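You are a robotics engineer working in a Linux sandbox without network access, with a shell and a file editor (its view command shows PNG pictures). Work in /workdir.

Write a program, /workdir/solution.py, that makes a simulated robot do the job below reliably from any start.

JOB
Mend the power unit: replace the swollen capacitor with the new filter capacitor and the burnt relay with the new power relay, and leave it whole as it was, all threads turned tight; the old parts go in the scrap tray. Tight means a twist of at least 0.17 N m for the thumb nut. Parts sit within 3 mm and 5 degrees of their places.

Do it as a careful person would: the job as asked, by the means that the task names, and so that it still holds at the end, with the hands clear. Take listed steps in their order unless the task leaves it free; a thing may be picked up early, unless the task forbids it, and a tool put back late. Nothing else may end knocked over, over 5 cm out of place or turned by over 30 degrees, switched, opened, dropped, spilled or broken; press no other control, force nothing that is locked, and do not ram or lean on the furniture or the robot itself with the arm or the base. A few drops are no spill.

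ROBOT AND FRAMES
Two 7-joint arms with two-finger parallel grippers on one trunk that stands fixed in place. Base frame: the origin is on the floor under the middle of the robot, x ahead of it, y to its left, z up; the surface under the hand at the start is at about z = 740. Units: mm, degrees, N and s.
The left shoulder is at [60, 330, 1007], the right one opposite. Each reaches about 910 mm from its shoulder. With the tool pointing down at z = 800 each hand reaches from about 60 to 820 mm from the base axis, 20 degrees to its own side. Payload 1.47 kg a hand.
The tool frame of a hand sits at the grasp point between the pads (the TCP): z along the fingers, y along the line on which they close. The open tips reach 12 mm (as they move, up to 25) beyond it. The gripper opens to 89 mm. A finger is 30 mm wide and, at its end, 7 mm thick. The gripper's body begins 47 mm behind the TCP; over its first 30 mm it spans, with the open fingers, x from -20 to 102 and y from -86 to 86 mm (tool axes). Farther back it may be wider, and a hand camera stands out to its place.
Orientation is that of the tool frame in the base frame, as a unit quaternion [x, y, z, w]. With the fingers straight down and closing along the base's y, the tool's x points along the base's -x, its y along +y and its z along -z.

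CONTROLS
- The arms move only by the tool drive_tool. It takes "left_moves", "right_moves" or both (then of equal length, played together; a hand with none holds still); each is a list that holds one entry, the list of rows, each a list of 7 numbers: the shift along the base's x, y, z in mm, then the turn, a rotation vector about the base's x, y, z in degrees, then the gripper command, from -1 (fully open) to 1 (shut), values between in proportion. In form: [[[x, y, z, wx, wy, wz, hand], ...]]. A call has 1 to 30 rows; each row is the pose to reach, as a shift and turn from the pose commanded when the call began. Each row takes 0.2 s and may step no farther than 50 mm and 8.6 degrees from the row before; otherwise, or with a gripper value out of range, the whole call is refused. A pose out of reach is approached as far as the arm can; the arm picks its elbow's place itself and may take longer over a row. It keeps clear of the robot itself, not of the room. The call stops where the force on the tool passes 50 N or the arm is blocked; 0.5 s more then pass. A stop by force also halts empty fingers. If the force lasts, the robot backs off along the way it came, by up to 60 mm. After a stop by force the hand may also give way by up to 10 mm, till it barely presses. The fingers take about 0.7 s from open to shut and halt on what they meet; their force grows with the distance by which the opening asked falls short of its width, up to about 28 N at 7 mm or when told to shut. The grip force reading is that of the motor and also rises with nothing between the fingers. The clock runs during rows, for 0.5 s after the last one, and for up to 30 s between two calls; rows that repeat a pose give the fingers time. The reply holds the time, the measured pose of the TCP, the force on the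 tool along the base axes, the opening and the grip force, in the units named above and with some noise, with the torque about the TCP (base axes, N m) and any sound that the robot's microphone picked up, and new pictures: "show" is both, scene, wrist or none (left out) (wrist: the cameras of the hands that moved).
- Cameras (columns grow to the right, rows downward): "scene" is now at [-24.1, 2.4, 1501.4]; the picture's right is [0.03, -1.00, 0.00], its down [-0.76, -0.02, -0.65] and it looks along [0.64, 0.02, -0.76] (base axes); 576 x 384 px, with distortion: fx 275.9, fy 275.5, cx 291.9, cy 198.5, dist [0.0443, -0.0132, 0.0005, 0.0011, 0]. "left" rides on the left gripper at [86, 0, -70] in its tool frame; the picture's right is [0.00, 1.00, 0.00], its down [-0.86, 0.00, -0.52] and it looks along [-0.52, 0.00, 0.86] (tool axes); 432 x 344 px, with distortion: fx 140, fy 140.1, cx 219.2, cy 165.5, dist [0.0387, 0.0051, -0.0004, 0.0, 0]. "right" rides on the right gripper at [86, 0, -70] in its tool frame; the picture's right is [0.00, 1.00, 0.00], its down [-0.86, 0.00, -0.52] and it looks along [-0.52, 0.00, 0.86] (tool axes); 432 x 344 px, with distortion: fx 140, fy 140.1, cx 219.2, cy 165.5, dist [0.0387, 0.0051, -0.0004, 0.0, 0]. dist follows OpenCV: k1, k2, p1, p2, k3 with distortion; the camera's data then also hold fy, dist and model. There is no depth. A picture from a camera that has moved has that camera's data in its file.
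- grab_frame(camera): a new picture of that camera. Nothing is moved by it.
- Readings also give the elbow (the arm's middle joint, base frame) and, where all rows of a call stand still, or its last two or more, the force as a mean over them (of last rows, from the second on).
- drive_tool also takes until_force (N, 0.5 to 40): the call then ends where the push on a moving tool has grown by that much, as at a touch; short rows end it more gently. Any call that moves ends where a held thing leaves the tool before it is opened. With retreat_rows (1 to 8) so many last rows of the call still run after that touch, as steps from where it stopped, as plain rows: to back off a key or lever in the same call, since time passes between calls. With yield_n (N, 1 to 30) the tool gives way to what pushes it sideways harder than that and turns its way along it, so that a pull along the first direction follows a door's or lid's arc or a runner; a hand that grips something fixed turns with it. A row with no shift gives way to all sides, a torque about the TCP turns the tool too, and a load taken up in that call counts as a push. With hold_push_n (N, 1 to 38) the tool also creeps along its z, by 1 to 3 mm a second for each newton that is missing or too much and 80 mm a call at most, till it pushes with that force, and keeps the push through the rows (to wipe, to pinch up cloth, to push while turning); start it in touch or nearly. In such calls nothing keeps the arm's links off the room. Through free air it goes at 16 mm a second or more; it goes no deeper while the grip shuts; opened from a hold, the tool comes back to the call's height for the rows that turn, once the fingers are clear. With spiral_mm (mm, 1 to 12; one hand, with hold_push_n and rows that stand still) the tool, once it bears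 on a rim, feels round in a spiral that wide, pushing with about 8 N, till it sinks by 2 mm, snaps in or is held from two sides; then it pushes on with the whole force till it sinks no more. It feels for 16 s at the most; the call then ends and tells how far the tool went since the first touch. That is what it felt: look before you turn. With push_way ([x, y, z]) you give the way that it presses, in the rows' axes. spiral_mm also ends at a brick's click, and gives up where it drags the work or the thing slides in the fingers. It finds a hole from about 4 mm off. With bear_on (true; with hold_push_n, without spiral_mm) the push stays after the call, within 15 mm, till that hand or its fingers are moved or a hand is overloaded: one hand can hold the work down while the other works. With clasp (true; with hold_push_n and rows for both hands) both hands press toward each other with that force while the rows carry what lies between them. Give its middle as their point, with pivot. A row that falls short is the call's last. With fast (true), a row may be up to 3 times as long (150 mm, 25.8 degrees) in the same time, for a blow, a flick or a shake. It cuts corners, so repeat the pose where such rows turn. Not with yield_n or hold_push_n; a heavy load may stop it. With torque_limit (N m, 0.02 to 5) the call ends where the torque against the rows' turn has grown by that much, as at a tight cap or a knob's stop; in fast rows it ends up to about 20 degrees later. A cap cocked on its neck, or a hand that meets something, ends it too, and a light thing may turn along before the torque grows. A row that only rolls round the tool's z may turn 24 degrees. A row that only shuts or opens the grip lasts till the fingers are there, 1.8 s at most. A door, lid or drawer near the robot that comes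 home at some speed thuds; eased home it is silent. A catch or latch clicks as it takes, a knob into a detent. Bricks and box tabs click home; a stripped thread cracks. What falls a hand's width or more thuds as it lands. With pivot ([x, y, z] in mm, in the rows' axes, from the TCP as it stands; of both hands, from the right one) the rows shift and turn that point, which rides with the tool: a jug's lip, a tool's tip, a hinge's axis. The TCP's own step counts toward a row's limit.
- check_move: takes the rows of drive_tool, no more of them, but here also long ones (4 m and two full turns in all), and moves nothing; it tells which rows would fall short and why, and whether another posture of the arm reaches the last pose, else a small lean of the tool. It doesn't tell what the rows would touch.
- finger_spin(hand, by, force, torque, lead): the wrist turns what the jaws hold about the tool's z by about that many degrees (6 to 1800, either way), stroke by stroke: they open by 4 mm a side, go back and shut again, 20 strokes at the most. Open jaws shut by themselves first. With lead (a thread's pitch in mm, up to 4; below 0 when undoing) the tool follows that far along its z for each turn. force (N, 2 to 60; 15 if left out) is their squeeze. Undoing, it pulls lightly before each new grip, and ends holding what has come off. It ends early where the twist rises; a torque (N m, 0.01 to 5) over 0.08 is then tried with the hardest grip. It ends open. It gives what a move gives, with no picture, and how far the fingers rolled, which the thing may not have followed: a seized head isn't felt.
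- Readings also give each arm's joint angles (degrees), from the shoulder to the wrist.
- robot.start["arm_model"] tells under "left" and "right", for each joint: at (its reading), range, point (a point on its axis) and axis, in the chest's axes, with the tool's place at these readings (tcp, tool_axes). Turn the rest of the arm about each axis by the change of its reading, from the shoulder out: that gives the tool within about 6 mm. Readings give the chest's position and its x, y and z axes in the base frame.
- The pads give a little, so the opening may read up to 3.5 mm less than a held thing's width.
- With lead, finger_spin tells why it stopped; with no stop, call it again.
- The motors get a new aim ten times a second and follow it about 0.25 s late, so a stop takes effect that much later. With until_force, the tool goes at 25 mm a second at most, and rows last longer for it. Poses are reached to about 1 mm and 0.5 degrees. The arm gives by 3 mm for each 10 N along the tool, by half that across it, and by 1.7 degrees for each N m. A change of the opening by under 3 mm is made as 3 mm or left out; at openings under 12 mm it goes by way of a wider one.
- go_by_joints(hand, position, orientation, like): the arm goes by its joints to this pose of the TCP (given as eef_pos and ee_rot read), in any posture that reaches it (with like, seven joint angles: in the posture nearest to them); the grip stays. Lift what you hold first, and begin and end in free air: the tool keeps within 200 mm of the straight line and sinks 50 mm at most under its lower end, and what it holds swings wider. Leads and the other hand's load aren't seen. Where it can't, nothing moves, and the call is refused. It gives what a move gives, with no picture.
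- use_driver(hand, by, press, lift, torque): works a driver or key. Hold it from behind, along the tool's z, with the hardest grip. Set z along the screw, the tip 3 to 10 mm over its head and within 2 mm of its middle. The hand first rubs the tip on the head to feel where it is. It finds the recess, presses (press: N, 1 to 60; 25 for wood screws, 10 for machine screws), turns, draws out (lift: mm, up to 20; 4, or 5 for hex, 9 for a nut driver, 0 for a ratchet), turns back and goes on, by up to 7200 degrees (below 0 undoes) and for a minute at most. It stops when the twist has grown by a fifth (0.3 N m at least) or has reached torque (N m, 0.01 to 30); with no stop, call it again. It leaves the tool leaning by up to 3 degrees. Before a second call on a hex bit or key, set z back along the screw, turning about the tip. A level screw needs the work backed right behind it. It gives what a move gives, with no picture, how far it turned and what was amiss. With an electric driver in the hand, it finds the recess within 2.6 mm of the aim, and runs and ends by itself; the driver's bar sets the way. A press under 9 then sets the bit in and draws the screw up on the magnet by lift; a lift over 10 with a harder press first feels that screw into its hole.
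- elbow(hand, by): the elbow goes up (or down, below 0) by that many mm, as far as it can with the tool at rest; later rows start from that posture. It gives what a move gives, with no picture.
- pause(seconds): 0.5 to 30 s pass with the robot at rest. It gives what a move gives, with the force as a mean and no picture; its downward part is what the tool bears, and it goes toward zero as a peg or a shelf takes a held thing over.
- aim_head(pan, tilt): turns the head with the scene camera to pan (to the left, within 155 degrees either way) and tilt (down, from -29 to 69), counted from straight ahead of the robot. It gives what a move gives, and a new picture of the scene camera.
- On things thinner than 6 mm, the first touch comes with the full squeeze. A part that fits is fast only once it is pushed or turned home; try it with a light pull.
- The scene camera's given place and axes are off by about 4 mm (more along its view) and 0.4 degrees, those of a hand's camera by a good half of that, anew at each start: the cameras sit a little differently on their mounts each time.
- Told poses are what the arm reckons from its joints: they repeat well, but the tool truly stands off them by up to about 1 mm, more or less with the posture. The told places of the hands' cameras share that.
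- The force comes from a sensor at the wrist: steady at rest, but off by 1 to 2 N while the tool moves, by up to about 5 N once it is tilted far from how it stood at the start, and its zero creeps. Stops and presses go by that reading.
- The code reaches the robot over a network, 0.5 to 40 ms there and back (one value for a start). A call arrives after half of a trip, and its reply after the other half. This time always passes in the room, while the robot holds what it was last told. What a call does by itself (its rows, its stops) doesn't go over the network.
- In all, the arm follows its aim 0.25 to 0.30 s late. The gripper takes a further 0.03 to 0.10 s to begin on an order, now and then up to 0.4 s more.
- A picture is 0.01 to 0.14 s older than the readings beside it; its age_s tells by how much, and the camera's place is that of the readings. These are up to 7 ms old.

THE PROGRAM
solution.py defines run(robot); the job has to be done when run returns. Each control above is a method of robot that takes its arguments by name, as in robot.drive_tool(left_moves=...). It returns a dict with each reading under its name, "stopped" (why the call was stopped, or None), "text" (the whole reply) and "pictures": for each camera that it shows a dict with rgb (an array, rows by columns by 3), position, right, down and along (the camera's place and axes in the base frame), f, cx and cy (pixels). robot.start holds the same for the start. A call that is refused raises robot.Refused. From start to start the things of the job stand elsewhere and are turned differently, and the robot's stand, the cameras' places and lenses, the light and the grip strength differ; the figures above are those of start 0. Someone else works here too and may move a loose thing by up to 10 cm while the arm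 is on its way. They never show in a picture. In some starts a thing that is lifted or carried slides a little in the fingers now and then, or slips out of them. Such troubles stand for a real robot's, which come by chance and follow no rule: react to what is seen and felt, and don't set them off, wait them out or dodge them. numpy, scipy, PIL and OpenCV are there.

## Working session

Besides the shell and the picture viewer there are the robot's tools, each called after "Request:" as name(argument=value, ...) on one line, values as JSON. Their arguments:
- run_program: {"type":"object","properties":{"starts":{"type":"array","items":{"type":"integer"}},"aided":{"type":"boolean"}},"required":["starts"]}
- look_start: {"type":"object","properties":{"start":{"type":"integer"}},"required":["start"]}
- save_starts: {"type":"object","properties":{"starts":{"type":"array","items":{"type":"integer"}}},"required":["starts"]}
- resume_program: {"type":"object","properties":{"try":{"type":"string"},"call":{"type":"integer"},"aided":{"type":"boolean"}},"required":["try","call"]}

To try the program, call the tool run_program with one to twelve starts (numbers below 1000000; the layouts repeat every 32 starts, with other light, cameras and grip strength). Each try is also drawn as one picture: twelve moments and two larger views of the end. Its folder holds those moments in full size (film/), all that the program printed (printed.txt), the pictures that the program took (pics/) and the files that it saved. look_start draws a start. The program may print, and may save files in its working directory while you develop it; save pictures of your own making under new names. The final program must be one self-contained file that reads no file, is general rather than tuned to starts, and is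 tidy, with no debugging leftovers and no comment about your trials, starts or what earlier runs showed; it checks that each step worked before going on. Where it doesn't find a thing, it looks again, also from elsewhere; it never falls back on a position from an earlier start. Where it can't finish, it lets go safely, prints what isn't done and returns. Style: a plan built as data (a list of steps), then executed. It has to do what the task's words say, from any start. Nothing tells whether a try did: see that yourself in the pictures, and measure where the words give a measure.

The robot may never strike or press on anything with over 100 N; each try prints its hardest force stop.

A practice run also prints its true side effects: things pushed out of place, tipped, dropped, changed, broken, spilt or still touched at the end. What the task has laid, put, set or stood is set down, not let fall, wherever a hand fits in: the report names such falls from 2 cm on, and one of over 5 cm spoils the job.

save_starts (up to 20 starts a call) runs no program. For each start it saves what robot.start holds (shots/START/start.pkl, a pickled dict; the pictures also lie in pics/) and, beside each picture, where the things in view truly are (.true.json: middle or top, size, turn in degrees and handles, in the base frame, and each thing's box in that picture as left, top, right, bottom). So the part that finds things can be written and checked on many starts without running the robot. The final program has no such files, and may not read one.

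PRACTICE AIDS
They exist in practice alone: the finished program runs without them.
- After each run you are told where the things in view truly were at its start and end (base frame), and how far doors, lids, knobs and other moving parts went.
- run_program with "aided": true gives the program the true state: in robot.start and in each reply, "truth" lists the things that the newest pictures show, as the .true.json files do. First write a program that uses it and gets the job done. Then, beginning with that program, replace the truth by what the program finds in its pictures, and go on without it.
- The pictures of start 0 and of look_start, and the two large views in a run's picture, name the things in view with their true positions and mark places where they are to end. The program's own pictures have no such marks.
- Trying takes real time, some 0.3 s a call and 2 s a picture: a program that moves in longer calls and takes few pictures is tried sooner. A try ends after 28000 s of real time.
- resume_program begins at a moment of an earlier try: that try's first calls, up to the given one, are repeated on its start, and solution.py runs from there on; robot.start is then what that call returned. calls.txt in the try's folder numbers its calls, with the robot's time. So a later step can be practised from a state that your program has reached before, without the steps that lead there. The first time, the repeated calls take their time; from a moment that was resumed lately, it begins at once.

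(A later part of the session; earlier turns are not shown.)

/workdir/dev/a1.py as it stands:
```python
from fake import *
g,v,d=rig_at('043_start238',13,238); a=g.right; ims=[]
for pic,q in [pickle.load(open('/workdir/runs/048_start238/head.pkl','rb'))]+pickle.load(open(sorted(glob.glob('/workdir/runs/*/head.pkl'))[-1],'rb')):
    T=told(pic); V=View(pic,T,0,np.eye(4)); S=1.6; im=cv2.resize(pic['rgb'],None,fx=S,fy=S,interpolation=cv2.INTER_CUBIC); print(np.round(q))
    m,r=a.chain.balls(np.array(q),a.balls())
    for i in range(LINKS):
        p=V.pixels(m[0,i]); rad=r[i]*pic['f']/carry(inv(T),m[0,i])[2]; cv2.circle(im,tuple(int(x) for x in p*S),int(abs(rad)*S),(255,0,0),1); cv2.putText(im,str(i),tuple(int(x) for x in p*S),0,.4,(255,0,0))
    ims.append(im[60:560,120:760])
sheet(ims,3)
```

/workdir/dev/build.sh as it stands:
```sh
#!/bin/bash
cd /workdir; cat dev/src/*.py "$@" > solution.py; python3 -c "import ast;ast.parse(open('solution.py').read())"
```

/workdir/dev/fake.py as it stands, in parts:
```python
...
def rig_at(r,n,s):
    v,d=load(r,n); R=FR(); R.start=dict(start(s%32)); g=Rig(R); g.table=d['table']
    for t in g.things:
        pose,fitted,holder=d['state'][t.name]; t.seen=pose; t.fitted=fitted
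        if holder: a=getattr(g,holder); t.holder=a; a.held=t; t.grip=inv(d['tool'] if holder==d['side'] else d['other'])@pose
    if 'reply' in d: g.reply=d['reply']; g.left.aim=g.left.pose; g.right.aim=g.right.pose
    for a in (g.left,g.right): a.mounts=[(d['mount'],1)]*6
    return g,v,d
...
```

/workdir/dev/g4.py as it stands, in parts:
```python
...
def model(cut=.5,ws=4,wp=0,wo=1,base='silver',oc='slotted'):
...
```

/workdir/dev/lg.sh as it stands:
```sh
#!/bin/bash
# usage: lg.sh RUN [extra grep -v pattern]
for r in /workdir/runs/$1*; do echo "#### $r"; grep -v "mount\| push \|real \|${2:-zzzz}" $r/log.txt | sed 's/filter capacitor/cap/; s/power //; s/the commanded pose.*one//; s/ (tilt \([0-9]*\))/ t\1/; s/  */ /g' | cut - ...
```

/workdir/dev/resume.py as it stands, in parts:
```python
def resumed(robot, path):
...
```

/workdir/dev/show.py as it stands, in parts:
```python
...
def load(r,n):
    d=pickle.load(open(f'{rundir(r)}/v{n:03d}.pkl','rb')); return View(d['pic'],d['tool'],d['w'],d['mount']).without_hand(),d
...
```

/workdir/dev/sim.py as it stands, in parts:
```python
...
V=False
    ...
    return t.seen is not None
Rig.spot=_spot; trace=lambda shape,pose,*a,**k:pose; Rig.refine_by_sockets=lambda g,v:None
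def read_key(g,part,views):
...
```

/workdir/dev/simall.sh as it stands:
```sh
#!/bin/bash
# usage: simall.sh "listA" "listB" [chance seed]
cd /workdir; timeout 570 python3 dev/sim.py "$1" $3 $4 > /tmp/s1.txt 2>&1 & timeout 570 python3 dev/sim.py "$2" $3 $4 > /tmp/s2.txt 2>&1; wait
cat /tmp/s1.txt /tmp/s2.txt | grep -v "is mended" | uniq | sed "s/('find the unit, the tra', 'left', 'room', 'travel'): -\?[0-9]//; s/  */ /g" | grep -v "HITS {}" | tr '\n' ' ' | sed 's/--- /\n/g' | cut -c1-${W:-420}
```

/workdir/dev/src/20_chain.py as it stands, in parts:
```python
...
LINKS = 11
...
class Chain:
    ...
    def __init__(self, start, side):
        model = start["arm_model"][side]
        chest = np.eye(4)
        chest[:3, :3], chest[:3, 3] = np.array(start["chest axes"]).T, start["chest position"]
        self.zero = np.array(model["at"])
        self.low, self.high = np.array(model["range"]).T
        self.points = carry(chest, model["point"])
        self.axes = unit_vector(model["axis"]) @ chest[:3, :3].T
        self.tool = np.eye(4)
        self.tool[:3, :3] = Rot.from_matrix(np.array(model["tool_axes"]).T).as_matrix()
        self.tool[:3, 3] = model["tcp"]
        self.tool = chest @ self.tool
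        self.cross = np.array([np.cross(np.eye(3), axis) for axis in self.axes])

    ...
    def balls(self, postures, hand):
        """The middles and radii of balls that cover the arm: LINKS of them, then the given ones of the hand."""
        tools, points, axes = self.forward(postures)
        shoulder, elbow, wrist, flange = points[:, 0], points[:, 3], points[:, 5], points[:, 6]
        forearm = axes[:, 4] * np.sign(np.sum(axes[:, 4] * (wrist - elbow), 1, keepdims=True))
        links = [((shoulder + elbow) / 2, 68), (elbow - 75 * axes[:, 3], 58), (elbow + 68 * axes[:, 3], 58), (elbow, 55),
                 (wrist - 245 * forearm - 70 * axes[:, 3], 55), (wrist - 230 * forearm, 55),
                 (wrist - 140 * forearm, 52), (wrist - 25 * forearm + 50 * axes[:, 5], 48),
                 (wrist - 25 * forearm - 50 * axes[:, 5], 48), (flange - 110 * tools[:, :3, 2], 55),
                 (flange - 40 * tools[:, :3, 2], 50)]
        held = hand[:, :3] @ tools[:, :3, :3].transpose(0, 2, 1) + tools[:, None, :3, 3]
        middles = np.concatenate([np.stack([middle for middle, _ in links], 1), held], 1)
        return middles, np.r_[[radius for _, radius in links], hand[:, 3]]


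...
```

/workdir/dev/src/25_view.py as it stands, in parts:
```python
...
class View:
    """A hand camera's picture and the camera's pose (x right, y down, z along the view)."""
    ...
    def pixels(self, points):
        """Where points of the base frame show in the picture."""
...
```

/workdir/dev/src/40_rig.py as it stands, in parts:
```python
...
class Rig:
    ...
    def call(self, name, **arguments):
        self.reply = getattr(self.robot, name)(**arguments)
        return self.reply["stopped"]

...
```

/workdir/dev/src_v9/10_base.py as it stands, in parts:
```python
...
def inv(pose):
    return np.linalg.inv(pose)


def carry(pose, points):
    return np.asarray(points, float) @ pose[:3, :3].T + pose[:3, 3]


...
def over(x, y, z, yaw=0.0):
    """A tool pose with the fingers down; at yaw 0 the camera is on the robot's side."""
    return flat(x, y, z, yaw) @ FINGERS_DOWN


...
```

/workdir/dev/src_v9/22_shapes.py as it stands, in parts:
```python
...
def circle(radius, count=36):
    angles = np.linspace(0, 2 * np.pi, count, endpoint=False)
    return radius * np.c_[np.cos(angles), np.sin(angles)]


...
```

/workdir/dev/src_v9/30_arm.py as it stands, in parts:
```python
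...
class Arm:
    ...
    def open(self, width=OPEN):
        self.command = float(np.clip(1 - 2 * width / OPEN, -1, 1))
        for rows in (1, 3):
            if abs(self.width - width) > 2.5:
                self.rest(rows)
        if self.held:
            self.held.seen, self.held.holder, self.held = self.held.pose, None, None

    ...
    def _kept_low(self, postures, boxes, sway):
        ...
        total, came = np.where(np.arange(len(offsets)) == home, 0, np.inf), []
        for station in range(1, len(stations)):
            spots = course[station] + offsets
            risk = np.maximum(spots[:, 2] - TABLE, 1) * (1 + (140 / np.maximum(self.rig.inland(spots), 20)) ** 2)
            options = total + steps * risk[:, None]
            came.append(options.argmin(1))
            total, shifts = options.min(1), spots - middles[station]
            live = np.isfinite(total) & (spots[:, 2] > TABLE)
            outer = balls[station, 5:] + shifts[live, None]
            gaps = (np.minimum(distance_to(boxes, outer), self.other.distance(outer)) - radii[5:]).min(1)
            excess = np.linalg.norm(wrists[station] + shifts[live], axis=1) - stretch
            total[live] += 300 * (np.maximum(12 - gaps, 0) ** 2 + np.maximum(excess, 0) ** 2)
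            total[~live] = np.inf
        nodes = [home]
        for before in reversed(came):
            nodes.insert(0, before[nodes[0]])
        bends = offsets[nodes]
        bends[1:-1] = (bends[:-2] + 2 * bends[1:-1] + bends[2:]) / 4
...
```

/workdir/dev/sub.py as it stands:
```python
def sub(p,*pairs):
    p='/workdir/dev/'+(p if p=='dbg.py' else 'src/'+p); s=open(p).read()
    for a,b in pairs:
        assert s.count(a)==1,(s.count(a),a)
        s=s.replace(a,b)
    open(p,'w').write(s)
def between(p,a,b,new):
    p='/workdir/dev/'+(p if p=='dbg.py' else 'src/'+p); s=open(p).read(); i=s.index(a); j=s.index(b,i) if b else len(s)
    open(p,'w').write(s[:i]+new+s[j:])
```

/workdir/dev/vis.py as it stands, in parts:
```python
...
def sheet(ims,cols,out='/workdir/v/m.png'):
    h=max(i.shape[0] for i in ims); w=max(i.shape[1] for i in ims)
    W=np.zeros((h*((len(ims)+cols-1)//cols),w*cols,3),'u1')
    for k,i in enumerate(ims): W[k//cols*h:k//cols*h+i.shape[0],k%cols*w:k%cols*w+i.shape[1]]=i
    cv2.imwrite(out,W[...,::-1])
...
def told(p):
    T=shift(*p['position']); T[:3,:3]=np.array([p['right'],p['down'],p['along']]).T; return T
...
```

View /workdir/v/m.png

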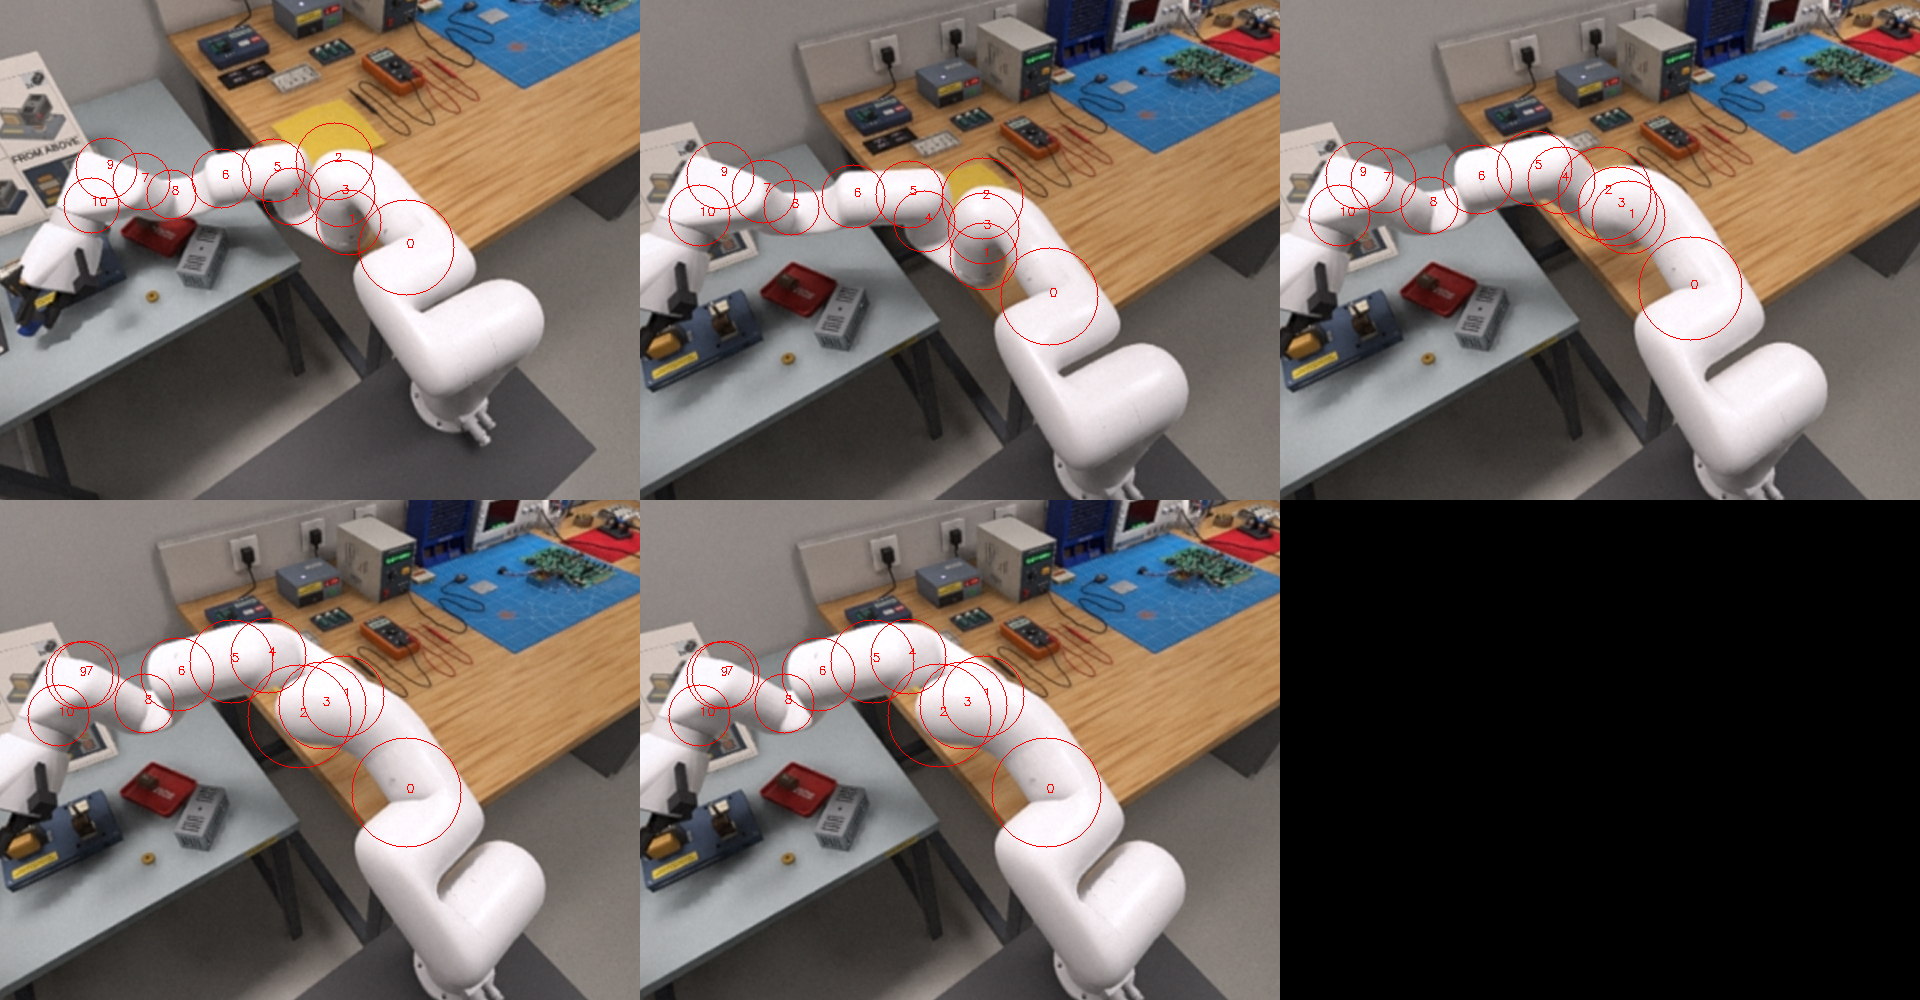

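```bash
cd /workdir; cat > dev/x7.py <<'E'

def _run(robot):
    rig = resumed(robot, "043_start238/v013.pkl"); rig.reply = robot.start; L = rig.left; L.aim = L.pose; out = []
    p = over(620, 250, 950); rig.call("go_by_joints", hand="left", position=p[:3, 3].tolist(), orientation=[0, 1, 0, 0])
    for by in (0, -40):
        if by: rig.call("elbow", hand="left", by=by)
        r = robot.aim_head(pan=45, tilt=45); out.append((r["pictures"]["scene"], L.joints))
    pickle.dump(out, open("head.pkl", "wb"))
E
dev/build.sh dev/dbg.py dev/resume.py dev/x7.py
```

```text
(no output)
```

Request:
resume_program(try="043_start238", call=159, aided=true)

```text
start 238: the program ran to its end; ended at 303 s after 4 calls; force stops 0; side effects: psu capacitor is still touched; picture: runs/050_start238/film.png
truly, at the start (base frame, mm): vented guard middle [665.0, 82.0, 795.0], turned -90.0 degrees; filter capacitor middle [626.0, 407.0, 755.0], turned -47.0 degrees; power relay middle [770.0, 262.0, 753.0], turned -54.0 degrees; thumb nut middle [665.0, 82.0, 829.0], turned -90.0 degrees; burnt relay middle [634.0, 82.0, 788.0], turned -90.0 degrees; psu scrap top [672.0, -65.0, 744.0], turned 28.0 degrees; scrap tray middle [672.0, -65.0, 751.0], turned 28.0 degrees; spares holder middle [630.0, 288.0, 747.0], turned -91.0 degrees; power unit middle [665.0, 130.0, 785.0], turned -90.0 degrees
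truly, at the end (base frame, mm): vented guard middle [540.0, -110.0, 768.0], turned -135.0 degrees; filter capacitor middle [550.0, 193.0, 800.0], turned 89.0 degrees; power relay middle [770.0, 262.0, 753.0], turned -54.0 degrees; thumb nut middle [525.0, 10.0, 746.0], turned -128.0 degrees; swollen capacitor middle [697.0, -52.0, 759.0], turned -62.0 degrees; psu scrap top [673.0, -64.0, 744.0], turned 28.0 degrees; power unit middle [664.0, 129.0, 785.0], turned -91.0 degrees; spares holder middle [630.0, 288.0, 747.0], turned -91.0 degrees; scrap tray middle [673.0, -64.0, 751.0], turned 28.0 degrees; leaflet middle [942.0, 180.0, 873.0], turned -94.0 degrees
```

```bash
cd /workdir/dev; sed -i "s/a=g.right/a=g.left/; s/\[pickle.load(open('.workdir.runs.048_start238.head.pkl','rb'))\]+//; s/S=1.6/S=1.6/; s/im\[60:560,120:760\]/im/; s/sheet(ims,3)/sheet(ims,2)/" a1.py; python3 a1.py
```

```text
[-119.  -77.   74.   89.   77.  106.  149.]
[-122.  -86.   65.   89.   86.  115.  148.]
```

View /workdir/v/m.png

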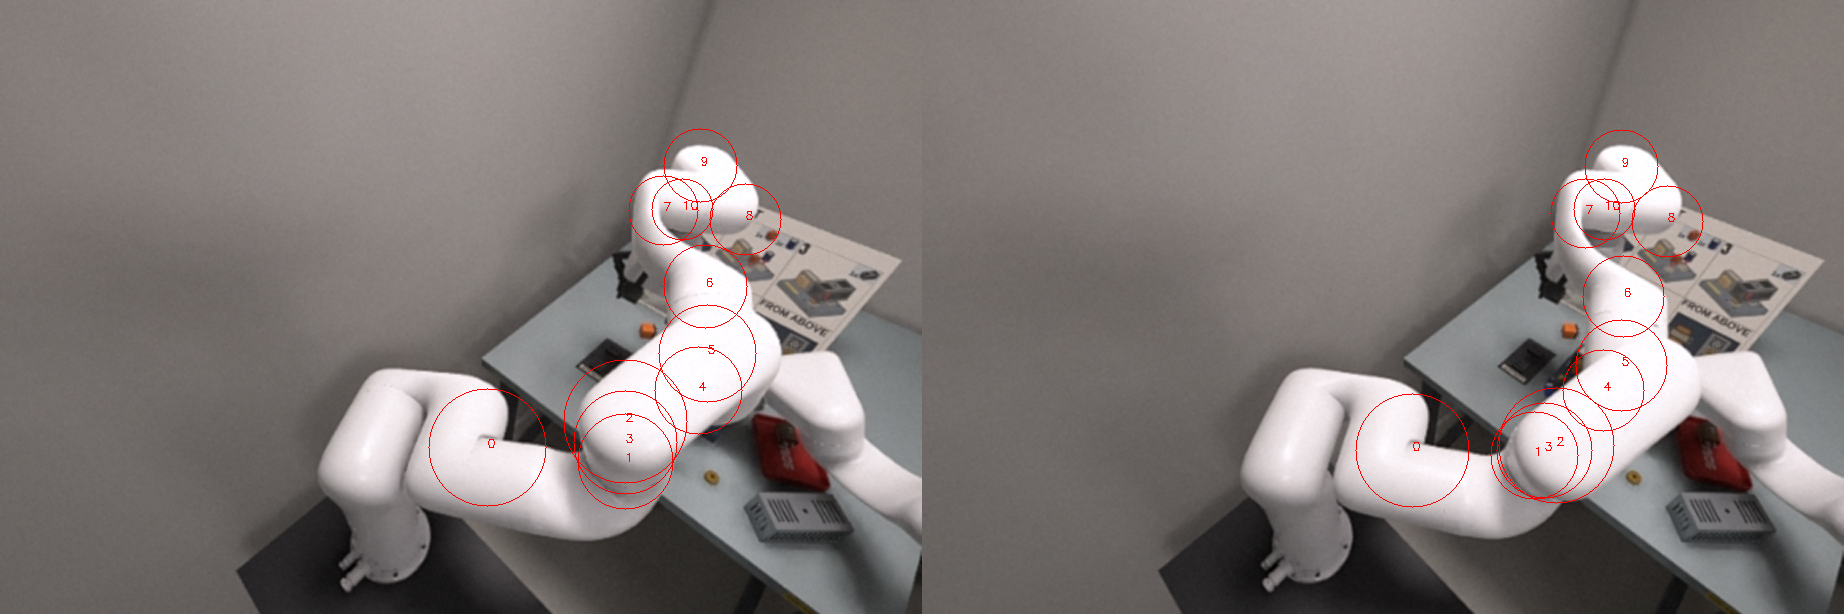

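```bash
cd /workdir/dev; cat > /tmp/e.py <<'E'
from sub import *
between('20_chain.py','        links = [((shoulder','                 (wrist - 25 * forearm - 50','''        bracket = self.mirror * axes[:, 3]
        links = [((shoulder + elbow) / 2, 68), (0.25 * shoulder + 0.75 * elbow - 25 * bracket, 60),
                 (elbow - 20 * bracket, 55), (elbow + 72 * bracket, 58),
                 (wrist - 245 * forearm + 65 * bracket, 55), (wrist - 230 * forearm, 55),
                 (wrist - 140 * forearm, 52), (wrist - 25 * forearm + 50 * axes[:, 5], 48),
''')
sub('20_chain.py',('''        self.zero = np.array(model["at"])
''','''        self.zero, self.mirror = np.array(model["at"]), 1 if side == "left" else -1
'''))
E
PYTHONPATH=. python3 /tmp/e.py; cat > a1.py <<'E'
from fake import *
g,v,d=rig_at('043_start238',13,238); ims=[]
H=lambda r:pickle.load(open(glob.glob(f'/workdir/runs/{r}*/head.pkl')[0],'rb'))
for a,(pic,q) in [(g.right,H('048')),(g.right,H('049')[1]),(g.right,H('049')[2]),(g.left,H('050')[0]),(g.left,H('050')[1])]:
    T=told(pic); V=View(pic,T,0,np.eye(4)); S=1.6; im=cv2.resize(pic['rgb'],None,fx=S,fy=S,interpolation=cv2.INTER_CUBIC)
    m,r=a.chain.balls(np.array(q),a.balls())
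    for i in range(LINKS):
        p=V.pixels(m[0,i]); rad=r[i]*pic['f']/carry(inv(T),m[0,i])[2]; cv2.circle(im,tuple(int(x) for x in p*S),int(abs(rad)*S),(255,0,0),1); cv2.putText(im,str(i),tuple(int(x) for x in p*S),0,.4,(255,0,0))
    ims.append(im[100:560,120:640] if a is g.right else im[100:560,300:820])
sheet(ims,3)
E
python3 a1.py; cd ..; W=260 dev/simall.sh "range(0,16)" "range(16,32)"
```

```text
start 0 seed 0 Traceback (most recent call last):  File "/workdir/dev/sim.py", line 180, in one  try: run(s)  ~~~^^^  File "sol", line 2127, in run  File "/workdir/dev/sim.py", line 165, in carry_out  try: _co(g,step)  ~~~^^^^^^^^  File "sol", line 2099, in ca
start 1 seed 0 Traceback (most recent call last):  File "/workdir/dev/sim.py", line 180, in one  try: run(s)  ~~~^^^  File "sol", line 2127, in run  File "/workdir/dev/sim.py", line 165, in carry_out  try: _co(g,step)  ~~~^^^^^^^^  File "sol", line 2099, in ca
start 2 seed 0 Traceback (most recent call last):  File "/workdir/dev/sim.py", line 180, in one  try: run(s)  ~~~^^^  File "sol", line 2127, in run  File "/workdir/dev/sim.py", line 165, in carry_out  try: _co(g,step)  ~~~^^^^^^^^  File "sol", line 2099, in ca
start 3 seed 0 Traceback (most recent call last):  File "/workdir/dev/sim.py", line 180, in one  try: run(s)  ~~~^^^  File "sol", line 2127, in run  File "/workdir/dev/sim.py", line 165, in carry_out  try: _co(g,step)  ~~~^^^^^^^^  File "sol", line 2099, in ca
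start 4 seed 0 Traceback (most recent call last):  File "/workdir/dev/sim.py", line 180, in one  try: run(s)  ~~~^^^  File "sol", line 2127, in run  File "/workdir/dev/sim.py", line 165, in carry_out  try: _co(g,step)  ~~~^^^^^^^^  File "sol", line 2099, in ca
start 5 seed 0 Traceback (most recent call last):  File "/workdir/dev/sim.py", line 180, in one  try: run(s)  ~~~^^^  File "sol", line 2127, in run  File "/workdir/dev/sim.py", line 165, in carry_out  try: _co(g,step)  ~~~^^^^^^^^  File "sol", line 2099, in ca
start 6 seed 0 Traceback (most recent call last):  File "/workdir/dev/sim.py", line 180, in one  try: run(s)  ~~~^^^  File "sol", line 2127, in run  File "/workdir/dev/sim.py", line 165, in carry_out  try: _co(g,step)  ~~~^^^^^^^^  File "sol", line 2099, in ca
start 7 seed 0 Traceback (most recent call last):  File "/workdir/dev/sim.py", line 180, in one  try: run(s)  ~~~^^^  File "sol", line 2127, in run  File "/workdir/dev/sim.py", line 165, in carry_out  try: _co(g,step)  ~~~^^^^^^^^  File "sol", line 2099, in ca
start 8 seed 0 Traceback (most recent call last):  File "/workdir/dev/sim.py", line 180, in one  try: run(s)  ~~~^^^  File "sol", line 2127, in run  File "/workdir/dev/sim.py", line 165, in carry_out  try: _co(g,step)  ~~~^^^^^^^^  File "sol", line 2099, in ca
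start 9 seed 0 Traceback (most recent call last):  File "/workdir/dev/sim.py", line 180, in one  try: run(s)  ~~~^^^  File "sol", line 2127, in run  File "/workdir/dev/sim.py", line 165, in carry_out  try: _co(g,step)  ~~~^^^^^^^^  File "sol", line 2099, in ca
start 10 seed 0 Traceback (most recent call last):  File "/workdir/dev/sim.py", line 180, in one  try: run(s)  ~~~^^^  File "sol", line 2127, in run  File "/workdir/dev/sim.py", line 165, in carry_out  try: _co(g,step)  ~~~^^^^^^^^  File "sol", line 2099, in c
start 11 seed 0 Traceback (most recent call last):  File "/workdir/dev/sim.py", line 180, in one  try: run(s)  ~~~^^^  File "sol", line 2127, in run  File "/workdir/dev/sim.py", line 165, in carry_out  try: _co(g,step)  ~~~^^^^^^^^  File "sol", line 2099, in c
start 12 seed 0 Traceback (most recent call last):  File "/workdir/dev/sim.py", line 180, in one  try: run(s)  ~~~^^^  File "sol", line 2127, in run  File "/workdir/dev/sim.py", line 165, in carry_out  try: _co(g,step)  ~~~^^^^^^^^  File "sol", line 2099, in c
start 13 seed 0 Traceback (most recent call last):  File "/workdir/dev/sim.py", line 180, in one  try: run(s)  ~~~^^^  File "sol", line 2127, in run  File "/workdir/dev/sim.py", line 165, in carry_out  try: _co(g,step)  ~~~^^^^^^^^  File "sol", line 2099, in c
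start 14 seed 0 Traceback (most recent call last):  File "/workdir/dev/sim.py", line 180, in one  try: run(s)  ~~~^^^  File "sol", line 2127, in run  File "/workdir/dev/sim.py", line 165, in carry_out  try: _co(g,step)  ~~~^^^^^^^^  File "sol", line 2099, in c
start 15 seed 0 Traceback (most recent call last):  File "/workdir/dev/sim.py", line 180, in one  try: run(s)  ~~~^^^  File "sol", line 2127, in run  File "/workdir/dev/sim.py", line 165, in carry_out  try: _co(g,step)  ~~~^^^^^^^^  File "sol", line 2099, in c
start 16 seed 0 Traceback (most recent call last):  File "/workdir/dev/sim.py", line 180, in one  try: run(s)  ~~~^^^  File "sol", line 2127, in run  File "/workdir/dev/sim.py", line 165, in carry_out  try: _co(g,step)  ~~~^^^^^^^^  File "sol", line 2099, in c
start 17 seed 0 Traceback (most recent call last):  File "/workdir/dev/sim.py", line 180, in one  try: run(s)  ~~~^^^  File "sol", line 2127, in run  File "/workdir/dev/sim.py", line 165, in carry_out  try: _co(g,step)  ~~~^^^^^^^^  File "sol", line 2099, in c
start 18 seed 0 Traceback (most recent call last):  File "/workdir/dev/sim.py", line 180, in one  try: run(s)  ~~~^^^  File "sol", line 2127, in run  File "/workdir/dev/sim.py", line 165, in carry_out  try: _co(g,step)  ~~~^^^^^^^^  File "sol", line 2099, in c
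start 19 seed 0 Traceback (most recent call last):  File "/workdir/dev/sim.py", line 180, in one  try: run(s)  ~~~^^^  File "sol", line 2127, in run  File "/workdir/dev/sim.py", line 165, in carry_out  try: _co(g,step)  ~~~^^^^^^^^  File "sol", line 2099, in c
start 20 seed 0 Traceback (most recent call last):  File "/workdir/dev/sim.py", line 180, in one  try: run(s)  ~~~^^^  File "sol", line 2127, in run  File "/workdir/dev/sim.py", line 165, in carry_out  try: _co(g,step)  ~~~^^^^^^^^  File "sol", line 2099, in c
start 21 seed 0 Traceback (most recent call last):  File "/workdir/dev/sim.py", line 180, in one  try: run(s)  ~~~^^^  File "sol", line 2127, in run  File "/workdir/dev/sim.py", line 165, in carry_out  try: _co(g,step)  ~~~^^^^^^^^  File "sol", line 2099, in c
start 22 seed 0 Traceback (most recent call last):  File "/workdir/dev/sim.py", line 180, in one  try: run(s)  ~~~^^^  File "sol", line 2127, in run  File "/workdir/dev/sim.py", line 165, in carry_out  try: _co(g,step)  ~~~^^^^^^^^  File "sol", line 2099, in c
start 23 seed 0 Traceback (most recent call last):  File "/workdir/dev/sim.py", line 180, in one  try: run(s)  ~~~^^^  File "sol", line 2127, in run  File "/workdir/dev/sim.py", line 165, in carry_out  try: _co(g,step)  ~~~^^^^^^^^  File "sol", line 2099, in c
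start 24 seed 0 Traceback (most recent call last):  File "/workdir/dev/sim.py", line 180, in one  try: run(s)  ~~~^^^  File "sol", line 2127, in run  File "/workdir/dev/sim.py", line 165, in carry_out  try: _co(g,step)  ~~~^^^^^^^^  File "sol", line 2099, in c
start 25 seed 0 Traceback (most recent call last):  File "/workdir/dev/sim.py", line 180, in one  try: run(s)  ~~~^^^  File "sol", line 2127, in run  File "/workdir/dev/sim.py", line 165, in carry_out  try: _co(g,step)  ~~~^^^^^^^^  File "sol", line 2099, in c
start 26 seed 0 Traceback (most recent call last):  File "/workdir/dev/sim.py", line 180, in one  try: run(s)  ~~~^^^  File "sol", line 2127, in run  File "/workdir/dev/sim.py", line 165, in carry_out  try: _co(g,step)  ~~~^^^^^^^^  File "sol", line 2099, in c
start 27 seed 0 Traceback (most recent call last):  File "/workdir/dev/sim.py", line 180, in one  try: run(s)  ~~~^^^  File "sol", line 2127, in run  File "/workdir/dev/sim.py", line 165, in carry_out  try: _co(g,step)  ~~~^^^^^^^^  File "sol", line 2099, in c
start 28 seed 0 Traceback (most recent call last):  File "/workdir/dev/sim.py", line 180, in one  try: run(s)  ~~~^^^  File "sol", line 2127, in run  File "/workdir/dev/sim.py", line 165, in carry_out  try: _co(g,step)  ~~~^^^^^^^^  File "sol", line 2099, in c
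start 29 seed 0 Traceback (most recent call last):  File "/workdir/dev/sim.py", line 180, in one  try: run(s)  ~~~^^^  File "sol", line 2127, in run  File "/workdir/dev/sim.py", line 165, in carry_out  try: _co(g,step)  ~~~^^^^^^^^  File "sol", line 2099, in c
start 30 seed 0 Traceback (most recent call last):  File "/workdir/dev/sim.py", line 180, in one  try: run(s)  ~~~^^^  File "sol", line 2127, in run  File "/workdir/dev/sim.py", line 165, in carry_out  try: _co(g,step)  ~~~^^^^^^^^  File "sol", line 2099, in c
start 31 seed 0 Traceback (most recent call last):  File "/workdir/dev/sim.py", line 180, in one  try: run(s)  ~~~^^^  File "sol", line 2127, in run  File "/workdir/dev/sim.py", line 165, in carry_out  try: _co(g,step)  ~~~^^^^^^^^  File "sol", line 2099, in c
```

View /workdir/v/m.png

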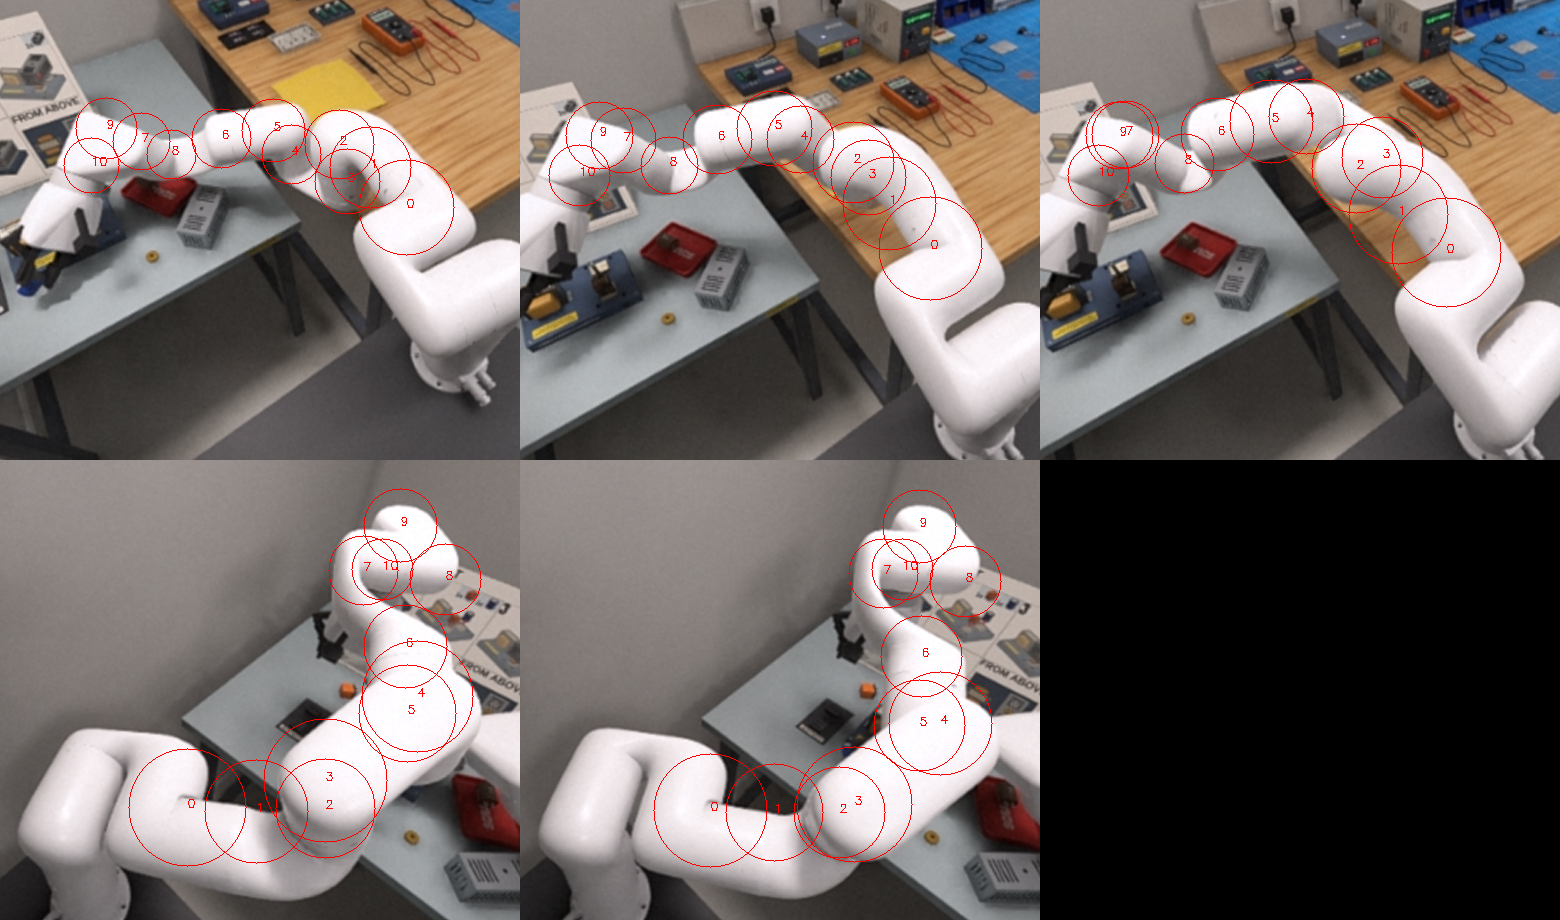

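```bash
cd /workdir/dev; cat > /tmp/e.py <<'E'
from sub import *
between('20_chain.py','        forearm = axes[:, 4] *','                 (wrist - 25 * forearm - 50','''        upper, forearm = (axis * np.sign(np.sum(axis * along, 1, keepdims=True))
                          for axis, along in ((axes[:, 2], elbow - shoulder), (axes[:, 4], wrist - elbow)))
        bracket = self.mirror * axes[:, 3]
        links = [(shoulder + 140 * upper, 65), (shoulder + 255 * upper - 10 * bracket, 52),
                 (elbow - 20 * bracket, 55), (elbow + 72 * bracket, 58),
                 (wrist - 255 * forearm + 68 * bracket, 55), (wrist - 230 * forearm, 55),
                 (wrist - 140 * forearm, 52), (wrist - 25 * forearm + 50 * axes[:, 5], 48),
''')
sub('30_arm.py',('outer = balls[station, 5:]','outer = balls[station, 6:]'),('radii[5:]','radii[6:]'))
E
PYTHONPATH=. python3 /tmp/e.py; sed -i 's/^Rig.spot=_spot; trace=/Rig.regrip=lambda *a:None; Rig.spot=_spot; trace=/' sim.py; python3 a1.py; cd ..; W=230 dev/simall.sh "range(0,16)" "range(16,32)" | sed 's/seed 0 //; s/carried.*least/least/'
```

```text
start 0  calls 282 looks 29 t 450 cpu 12 least inland 85 risk 0.42  offer [100. -30. 55.]; offer [120. 30. 55.] 
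start 1  calls 290 looks 30 t 450 cpu 16 least inland 85 risk 0.52  offer [120. -30. 100.]; offer [120. -30. 100.] 
start 2  calls 332 looks 31 t 503 cpu 18 least inland 84 risk 0.42  offer [120. 90. 55.]; offer [120. 90. 55.] 
start 3  calls 296 looks 30 t 490 cpu 19 least inland 83 risk 0.77  offer [120. -30. 100.]; offer [120. -30. 100.] 
start 4  calls 300 looks 30 t 467 cpu 15 least inland 81 risk 0.54  offer [120. 90. 75.]; offer [120. -30. 100.] 
start 5  calls 310 looks 33 t 504 cpu 16 least inland 85 risk 0.71  offer [120. -30. 100.]; laid power rel:move [100. 170.]; offer [120. -30. 100.] 
start 6  calls 308 looks 30 t 481 cpu 15 least inland 55 risk 0.62  offer [120. -30. 75.]; offer [120. -30. 75.] 
start 7  calls 298 looks 31 t 464 cpu 14 least inland 85 risk 0.47  offer [120. -30. 100.]; offer [120. 30. 75.] 
start 8  calls 296 looks 31 t 456 cpu 14 least inland 85 risk 0.57  offer [120. -30. 100.]; offer [120. -30. 100.] 
start 9  calls 291 looks 31 t 477 cpu 16 least inland 26 risk 0.65  offer [120. -30. 100.]; offer [120. -30. 100.] 
start 10  calls 359 looks 32 t 546 cpu 17 least inland 85 risk 0.49  laid filter ca:move [-140. 170.]; offer [120. 90. 75.]; offer [100. 30. 75.] 
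start 11  calls 307 looks 30 t 461 cpu 17 least inland 44 risk 0.61  offer [100. 30. 75.]; offer [120. -30. 100.]  HITS {0} 
start 12  calls 311 looks 31 t 466 cpu 17 least inland 85 risk 0.60  offer [120. -30. 100.]; offer [120. -30. 100.] 
start 13  calls 319 looks 35 t 505 cpu 17 least inland 58 risk 0.49  laid filter ca:move [ 55. 200.]; offer [100. -30. 55.]; offer2 [120. -90. 55.]; offer [100. -30. 55.] 
start 14  calls 294 looks 30 t 441 cpu 15 least inland 84 risk 0.60  offer [120. -30. 100.]; offer [120. -30. 100.] 
start 15  calls 300 looks 31 t 460 cpu 14 least inland 85 risk 0.62  offer [120. -30. 100.]; offer [120. -30. 100.] 
start 16  calls 337 looks 32 t 516 cpu 20 least inland 70 risk 0.55  offer [120. -30. 55.]; laid power rel:move [-140. 35.]; offer [120. -30. 55.] 
start 17  calls 308 looks 30 t 478 cpu 15 least inland 85 risk 0.53  offer [120. 90. 75.]; offer [120. -30. 75.] 
start 18  calls 303 looks 30 t 464 cpu 15 least inland 85 risk 0.50  offer [120. -30. 100.]; offer [120. -30. 100.] 
start 19  calls 353 looks 36 t 557 cpu 20 least inland 85 risk 0.57  laid filter ca:move [-140. 35.]; offer [120. -30. 75.]; offer2 [120. -90. 55.]; offer [120. 30. 55.] 
start 20  calls 297 looks 31 t 439 cpu 14 least inland 85 risk 0.43  offer [120. -30. 100.]; offer [120. 30. 75.] 
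start 21  calls 298 looks 31 t 448 cpu 14 least inland 85 risk 0.51  offer [100. 30. 75.]; offer [100. 30. 75.] 
start 22  calls 322 looks 34 t 498 cpu 15 least inland 39 risk 0.55  laid filter ca:move [-125. 5.]; offer [120. 90. 75.]; offer [120. -30. 100.]  HITS {0} 
start 23  calls 285 looks 29 t 435 cpu 13 least inland 85 risk 0.44  offer [120. 90. 75.]; offer [120. 30. 75.] 
start 24  calls 306 looks 31 t 492 cpu 15 least inland 63 risk 0.65  offer [120. -30. 100.]; offer [120. -30. 75.] 
start 25  calls 337 looks 33 t 534 cpu 18 least inland 55 risk 0.64  offer [120. -30. 75.]; laid power rel:move [-125. -10.]; offer [120. -30. 75.] 
start 26  calls 292 looks 30 t 441 cpu 13 least inland 85 risk 0.44  offer [120. -30. 100.]; offer [120. 30. 75.] 
start 27  calls 298 looks 29 t 479 cpu 19 least inland 84 risk 0.72  offer [120. -30. 100.]; offer [100. -30. 75.] 
start 28  calls 284 looks 30 t 464 cpu 16 least inland 55 risk 0.52  offer [120. -30. 75.]; offer [120. -30. 75.] 
start 29  calls 320 looks 34 t 506 cpu 18 least inland 54 risk 0.53  offer [120. -30. 75.]; laid power rel:move [-140. 25.]; offer [120. -30. 75.] 
start 30  calls 299 looks 31 t 486 cpu 16 least inland 70 risk 0.56  offer [120. -30. 75.]; offer [120. -30. 75.] 
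start 31  calls 305 looks 31 t 471 cpu 16 least inland 85 risk 0.73  offer [120. -30. 100.]; offer [120. -30. 100.] 
```

```bash
cd /workdir
dev/lg.sh 043_start233 | sed -n '/take the guard off/,/pull the swollen/p' | cut -c1-160; dev/lg.sh 043_start235 | sed -n '/pull the burnt/,/plug in the relay/p' | cut -c1-160;  dev/lg.sh 043_start233 | sed -n '/plug in the cap \[/,/pull the burnt/p' | grep -v "traced\|key\|sweep\|touch" | cut -c1-150
```

```text
== take the guard off [45 130s]
[50 137s] v4 spot unit at [665.4 129.8 784.9] yaw -90.2 tilt 0 ERR [ 0.4 -0.2 -0.1] yaw -0.2 t0 [1.29, 1.28, 1.27] 0.4s
[55 144s] shut left 56.2 grip 27.7 [-0.2 0.2 0.3]
 carried in 3 calls: least x over edge 70, top 112
 feel set_down short 31.8
[64 169s] v5 held guard moved [ 2.3 -0.1 12.6] [-1. 0. 0.9] ERR [ 2.3 0.5 -2. ] yaw -1.1 t1
take the guard off: the guard didn't come to rest where it should
 carried in 2 calls: least x over edge 85, top 69
 feel set_down short 19.2
== pull the swollen capacitor [72 190s]
== pull the burnt relay [200 350s]
[204 353s] v20 spot unit at [664.3 78.6 784.5] yaw -91.1 tilt 0 ERR [ 1.3 -0.4 -0.5] yaw -0.1 t0 [1.69, 1.69, 1.69] 0.6s
[209 360s] shut right 26.0 grip 27.9 [ 0.4 -0.1 2.4]
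[210 362s] drive_tool {'heard': 'pop'} None z 826.6 w 26.0
== put the burnt relay in the scrap tray [211 364s]
[214 369s] v21 held burnt relay moved [-0.3 -0. 0.4] [ 0. -0.9 0. ] ERR [ 0.4 -0.3 0.7] yaw 0.2 t0
[214 369s] v21 spot scrap tray at [682.6 -98.2 751.6] yaw -11.8 tilt 0 ERR [-1.4 0.8 0.6] yaw 0.2 t0 [1.19, 1.19, 1.19] 0.3s
 feel set_down short 37.3
[219 375s] v22 held burnt relay moved [ 0. -0. 0.] [0. 0.2 0. ] ERR [1.1 0.1 0.2] yaw 0.1 t1
put the burnt relay in the scrap tray: the burnt relay didn't come to rest where it should
 carried in 8 calls: least x over edge 270, top 56
[231 385s] v23 held burnt relay moved [-0.2 0. 0.1] [-0. -0.5 -0. ] ERR [ 0.5 -0.2 0.5] yaw 0.1 t1
[231 385s] v23 spot scrap tray at [692.9 -98.8 751.6] yaw 165.8 tilt 0 ERR [0.9 0.2 0.6] yaw 177.8 t0 [1.05, 1.03, 0.79] 0.2s
[234 389s] v24 held burnt relay moved [-0.4 0. 0.3] [0. 0.2 0. ] ERR [0.1 0.5 1.1] yaw -0.3 t2
[234 389s] v24 spot scrap tray at [693.9 -98.7 751.3] yaw 167.9 tilt 0 ERR [1.9 0.3 0.3] yaw 179.9 t0 [1.24, 1.24, 1.24] 0.3s
 feel set_down short 15.3
[244 400s] v25 spot scrap tray at [693.1 -99.2 750.9] yaw 168.3 tilt 0 ERR [ 1.1 -0.2 -0.1] yaw -179.7 t0 [1.41, 1.41, 1.4] 0.3s
 tray 88 201 True
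== plug in the relay [244 400s]
== plug in the cap [102 230s]
[112 248s] v9 spot cap at [555.3 460.2 754.8] yaw -167.9 tilt 90 ERR [ 0.3 -0.8 -0.2] yaw 90.1 t90 [1.39, 1.38, 1.37] 1.3s
[116 254s] v10 spot cap at [554.9 460.6 754.8] yaw -168.1 tilt 90 ERR [-0.1 -0.4 -0.2] yaw 89.9 t90 [1.4, 1.4, 1.4] 1.2s
[120 261s] shut left 29.6 grip 27.8 [0.2 0.1 0. ]
[123 263s] v11 held cap moved [-0.5 -0. 0.2] [-0. 0.8 0. ] ERR [0.2 0.3 0.4] yaw 90.3 t90
 pick left ('move', array([11.9, -1.8, 11.9]))
 carried in 2 calls: least x over edge 100, top 39
 feel set_down short 15.7
[133 280s] v12 spot cap at [536. 99.4 754.8] yaw 178.6 tilt 90 ERR [ 0. 0.4 -0.2] yaw 88.6 t90 [1.25, 1.25, 1.24] 1.3s
[137 285s] v13 spot cap at [536.2 99.6 754.3] yaw 178.4 tilt 90 ERR [ 0.2 0.6 -0.7] yaw 88.4 t90 [1.41, 1.41, 1.41] 1.3s
[141 292s] shut left 30.0 grip 27.7 [-0.2 -0.2 0.1]
[144 294s] v14 held cap moved [ 0.2 0.4 -0.9] [ 0. -0.2 -0. ] ERR [-0.1 1. -0. ] yaw 91.2 t90
 pick left ('use', array([ 0. , -0.8, -1.7]))
[145 300s] drive_tool {} stopped in row 24 (left hand): the held thing left the tool; z 798.3 w 0.0
plug in the cap: the filter capacitor slipped out of the left hand
[152 309s] v15 spot cap at [559.4 138.3 762.1] yaw -13.4 tilt 180 ERR [ 0.4 -0.7 0.1] yaw -57.4 t180 [1.71, 1.7, 1.69] 2.8s
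[155 313s] v16 spot cap at [559.3 138.3 762.2] yaw -29.0 tilt 180 ERR [ 0.3 -0.7 0.2] yaw -73.0 t180 [1.6, 1.59, 1.58] 3.0s
[160 322s] v17 spot cap at [558.4 139.3 761.6] yaw -116.8 tilt 178 ERR [-0.6 0.3 -0.4] yaw -160.8 t180 [1.62, 1.6, 1.6] 1.3s
[164 329s] shut left 30.0 grip 27.9 [-0.6 0. -0.4]
[167 331s] v18 held cap moved [0.7 0. 0.5] [-0. 0.7 0. ] ERR [1.1 0.4 2.3] yaw -160.0 t179
 pick left ('tip', array([-0.1, 34.1, 3.3]))
 carried in 2 calls: least x over edge 100, top 51
 feel set_down short 15.0
[178 353s] v19 spot cap at [533.9 91.7 756.9] yaw 179.5 tilt 98 ERR [0.9 0.7 1.9] yaw -90.5 t90 [1.46, 1.42, 1.38] 1.4s
[183 361s] v20 spot cap at [533.3 91.7 754.3] yaw 179.6 tilt 90 ERR [ 0.3 0.7 -0.7] yaw -90.4 t90 [1.54, 1.53, 1.51] 2.5s
[187 370s] shut left 29.2 grip 28.0 [-0.4 0.4 0.1]
[190 372s] v21 held cap moved [-0.7 -0. -0.4] [0. 0.6 0. ] ERR [ 0.1 0.7 -0.2] yaw -88.6 t90
 pick left ('use', array([ 0. , -0.1, -0.5]))
[191 374s] drive_tool {} stopped in row 4 (left hand): the held thing left the tool; z 802.5 w 0.8
plug in the cap: the filter capacitor slipped out of the left hand
[198 381s] v22 spot cap at [537.6 135.8 761.7] yaw -0.5 tilt 180 ERR [ 0.6 -0.2 -0.3] yaw -179.5 t180 [1.5, 1.5, 1.49] 2.6s
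[201 385s] v23 spot cap at [537.2 136.2 762. ] yaw -1.4 tilt 180 ERR [ 0.2 0.2 -0. ] yaw 179.6 t180 [1.38, 1.38, 1.37] 2.7s
[206 393s] v24 spot cap at [536.3 136.5 761.8] yaw -0.3 tilt 180 ERR [-0.7 0.5 -0.2] yaw -179.3 t180 [1.58, 1.57, 1.57] 1.4s
[210 400s] shut left 30.0 grip 28.1 [-0.8 0.2 -0.2]
[213 402s] v25 held cap moved [-0. 0. 1.] [ 0. 2.1 -0. ] ERR [0.2 0.8 2. ] yaw -179.7 t180
 pick left ('tip', array([-0.1, 34.7, -0.6]))
 carried in 2 calls: least x over edge 85, top 47
plug in the cap: the filter capacitor slipped out of the left hand
[224 426s] v26 spot cap at [500.8 90.9 754.7] yaw -178.7 tilt 90 ERR [ 1.8 -4.1 -0.3] yaw -89.7 t90 [0.77, 0.77, 0.77] 2.4s
[227 430s] v27 spot cap at [499.1 94.8 756.2] yaw -178.0 tilt 90 ERR [ 0.1 -0.2 1.2] yaw -89.0 t90 [1.36, 1.16, 1.15] 2.7s
[231 436s] v28 spot cap at [499.2 95.3 755. ] yaw -178.7 tilt 90 ERR [ 0.2 0.3 -0. ] yaw -89.7 t90 [1.45, 1.44, 1.44] 2.1s
[235 444s] shut left 29.6 grip 27.7 [-0.4 0.7 0.1]
[238 446s] v29 held cap moved [-0.3 -0. -0. ] [-0. 1. 0.] ERR [0.2 0.3 0.3] yaw -90.2 t90
 pick left ('use', array([-0. , -0.1, 1.8]))
 carried in 3 calls: least x over edge 120, top 61
[244 464s] v30 held cap moved [-0.1 -0.1 0. ] [-0.1 -0.1 0. ] ERR [ 0.8 -0.2 -0.2] yaw -36.1 t54
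[250 474s] v31 held cap moved [ 0.3 0. -0.5] [ 0. -0.6 -0. ] ERR [ 1. -0.1 -0.7] yaw -36.1 t54
[254 479s] shut right 30.0 grip 27.7 [-0.4 -0.3 -0.5]
 carried in 16 calls: least x over edge 106, top 121
[280 506s] v32 held cap moved [ 1. 0. -0.4] [ 0. 0.6 -0. ] ERR [-0. 0.3 -0.4] yaw 7.9 t1
[280 506s] v32 spot unit at [667.4 129. 785.6] yaw -91.3 tilt 0 ERR [3.4 0. 0.6] yaw -0.3 t0 [1.14, 1.1, 1.08] 0.4s
 sockets [0. 0. 0.]
[302 543s] drive_tool {'heard': 'snap'} None z 820.4 w 29.6
 [303 545s] let go xyh [-2.1 0.8 -0.3] rot [ 0.5 -0.7 8.8] F [ 0.5 0.8 -3.1] T [ 0. -40. 20.] ([695.0, 81.0, 791.0], -91.0, 1)
== pull the burnt relay [306 548s]
```

```bash
cd /workdir; dev/lg.sh 043_start235 | grep "tray" | cut -c1-140 | head -8; python3 dev/show.py 043_start235 7 21 22
```

```text
== find the unit, the tray and the new parts [0 0s]
[9 13s] v2 spot scrap tray at [ 680.7 -100. 751. ] yaw 167.8 tilt 0 ERR [-3.3 -1. -0. ] yaw 179.8 t0 [1.45, 1.43, 0.86] 0.2s
== put the swollen capacitor in the scrap tray [84 194s]
[87 200s] v6 spot scrap tray at [685.6 -98.5 751.8] yaw 167.7 tilt 0 ERR [1.6 0.5 0.8] yaw 179.7 t0 [1.47, 1.43, 1.42] 0.3s
[97 211s] v7 spot scrap tray at [684.5 -99.3 750.9] yaw 168.2 tilt 0 ERR [ 0.5 -0.3 -0.1] yaw -179.8 t0 [1.54, 1.5, 1.5] 0.3s
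 tray 0 88 True
== put the burnt relay in the scrap tray [211 364s]
[214 369s] v21 spot scrap tray at [682.6 -98.2 751.6] yaw -11.8 tilt 0 ERR [-1.4 0.8 0.6] yaw 0.2 t0 [1.19, 1.19, 1.19] 0.3s
```

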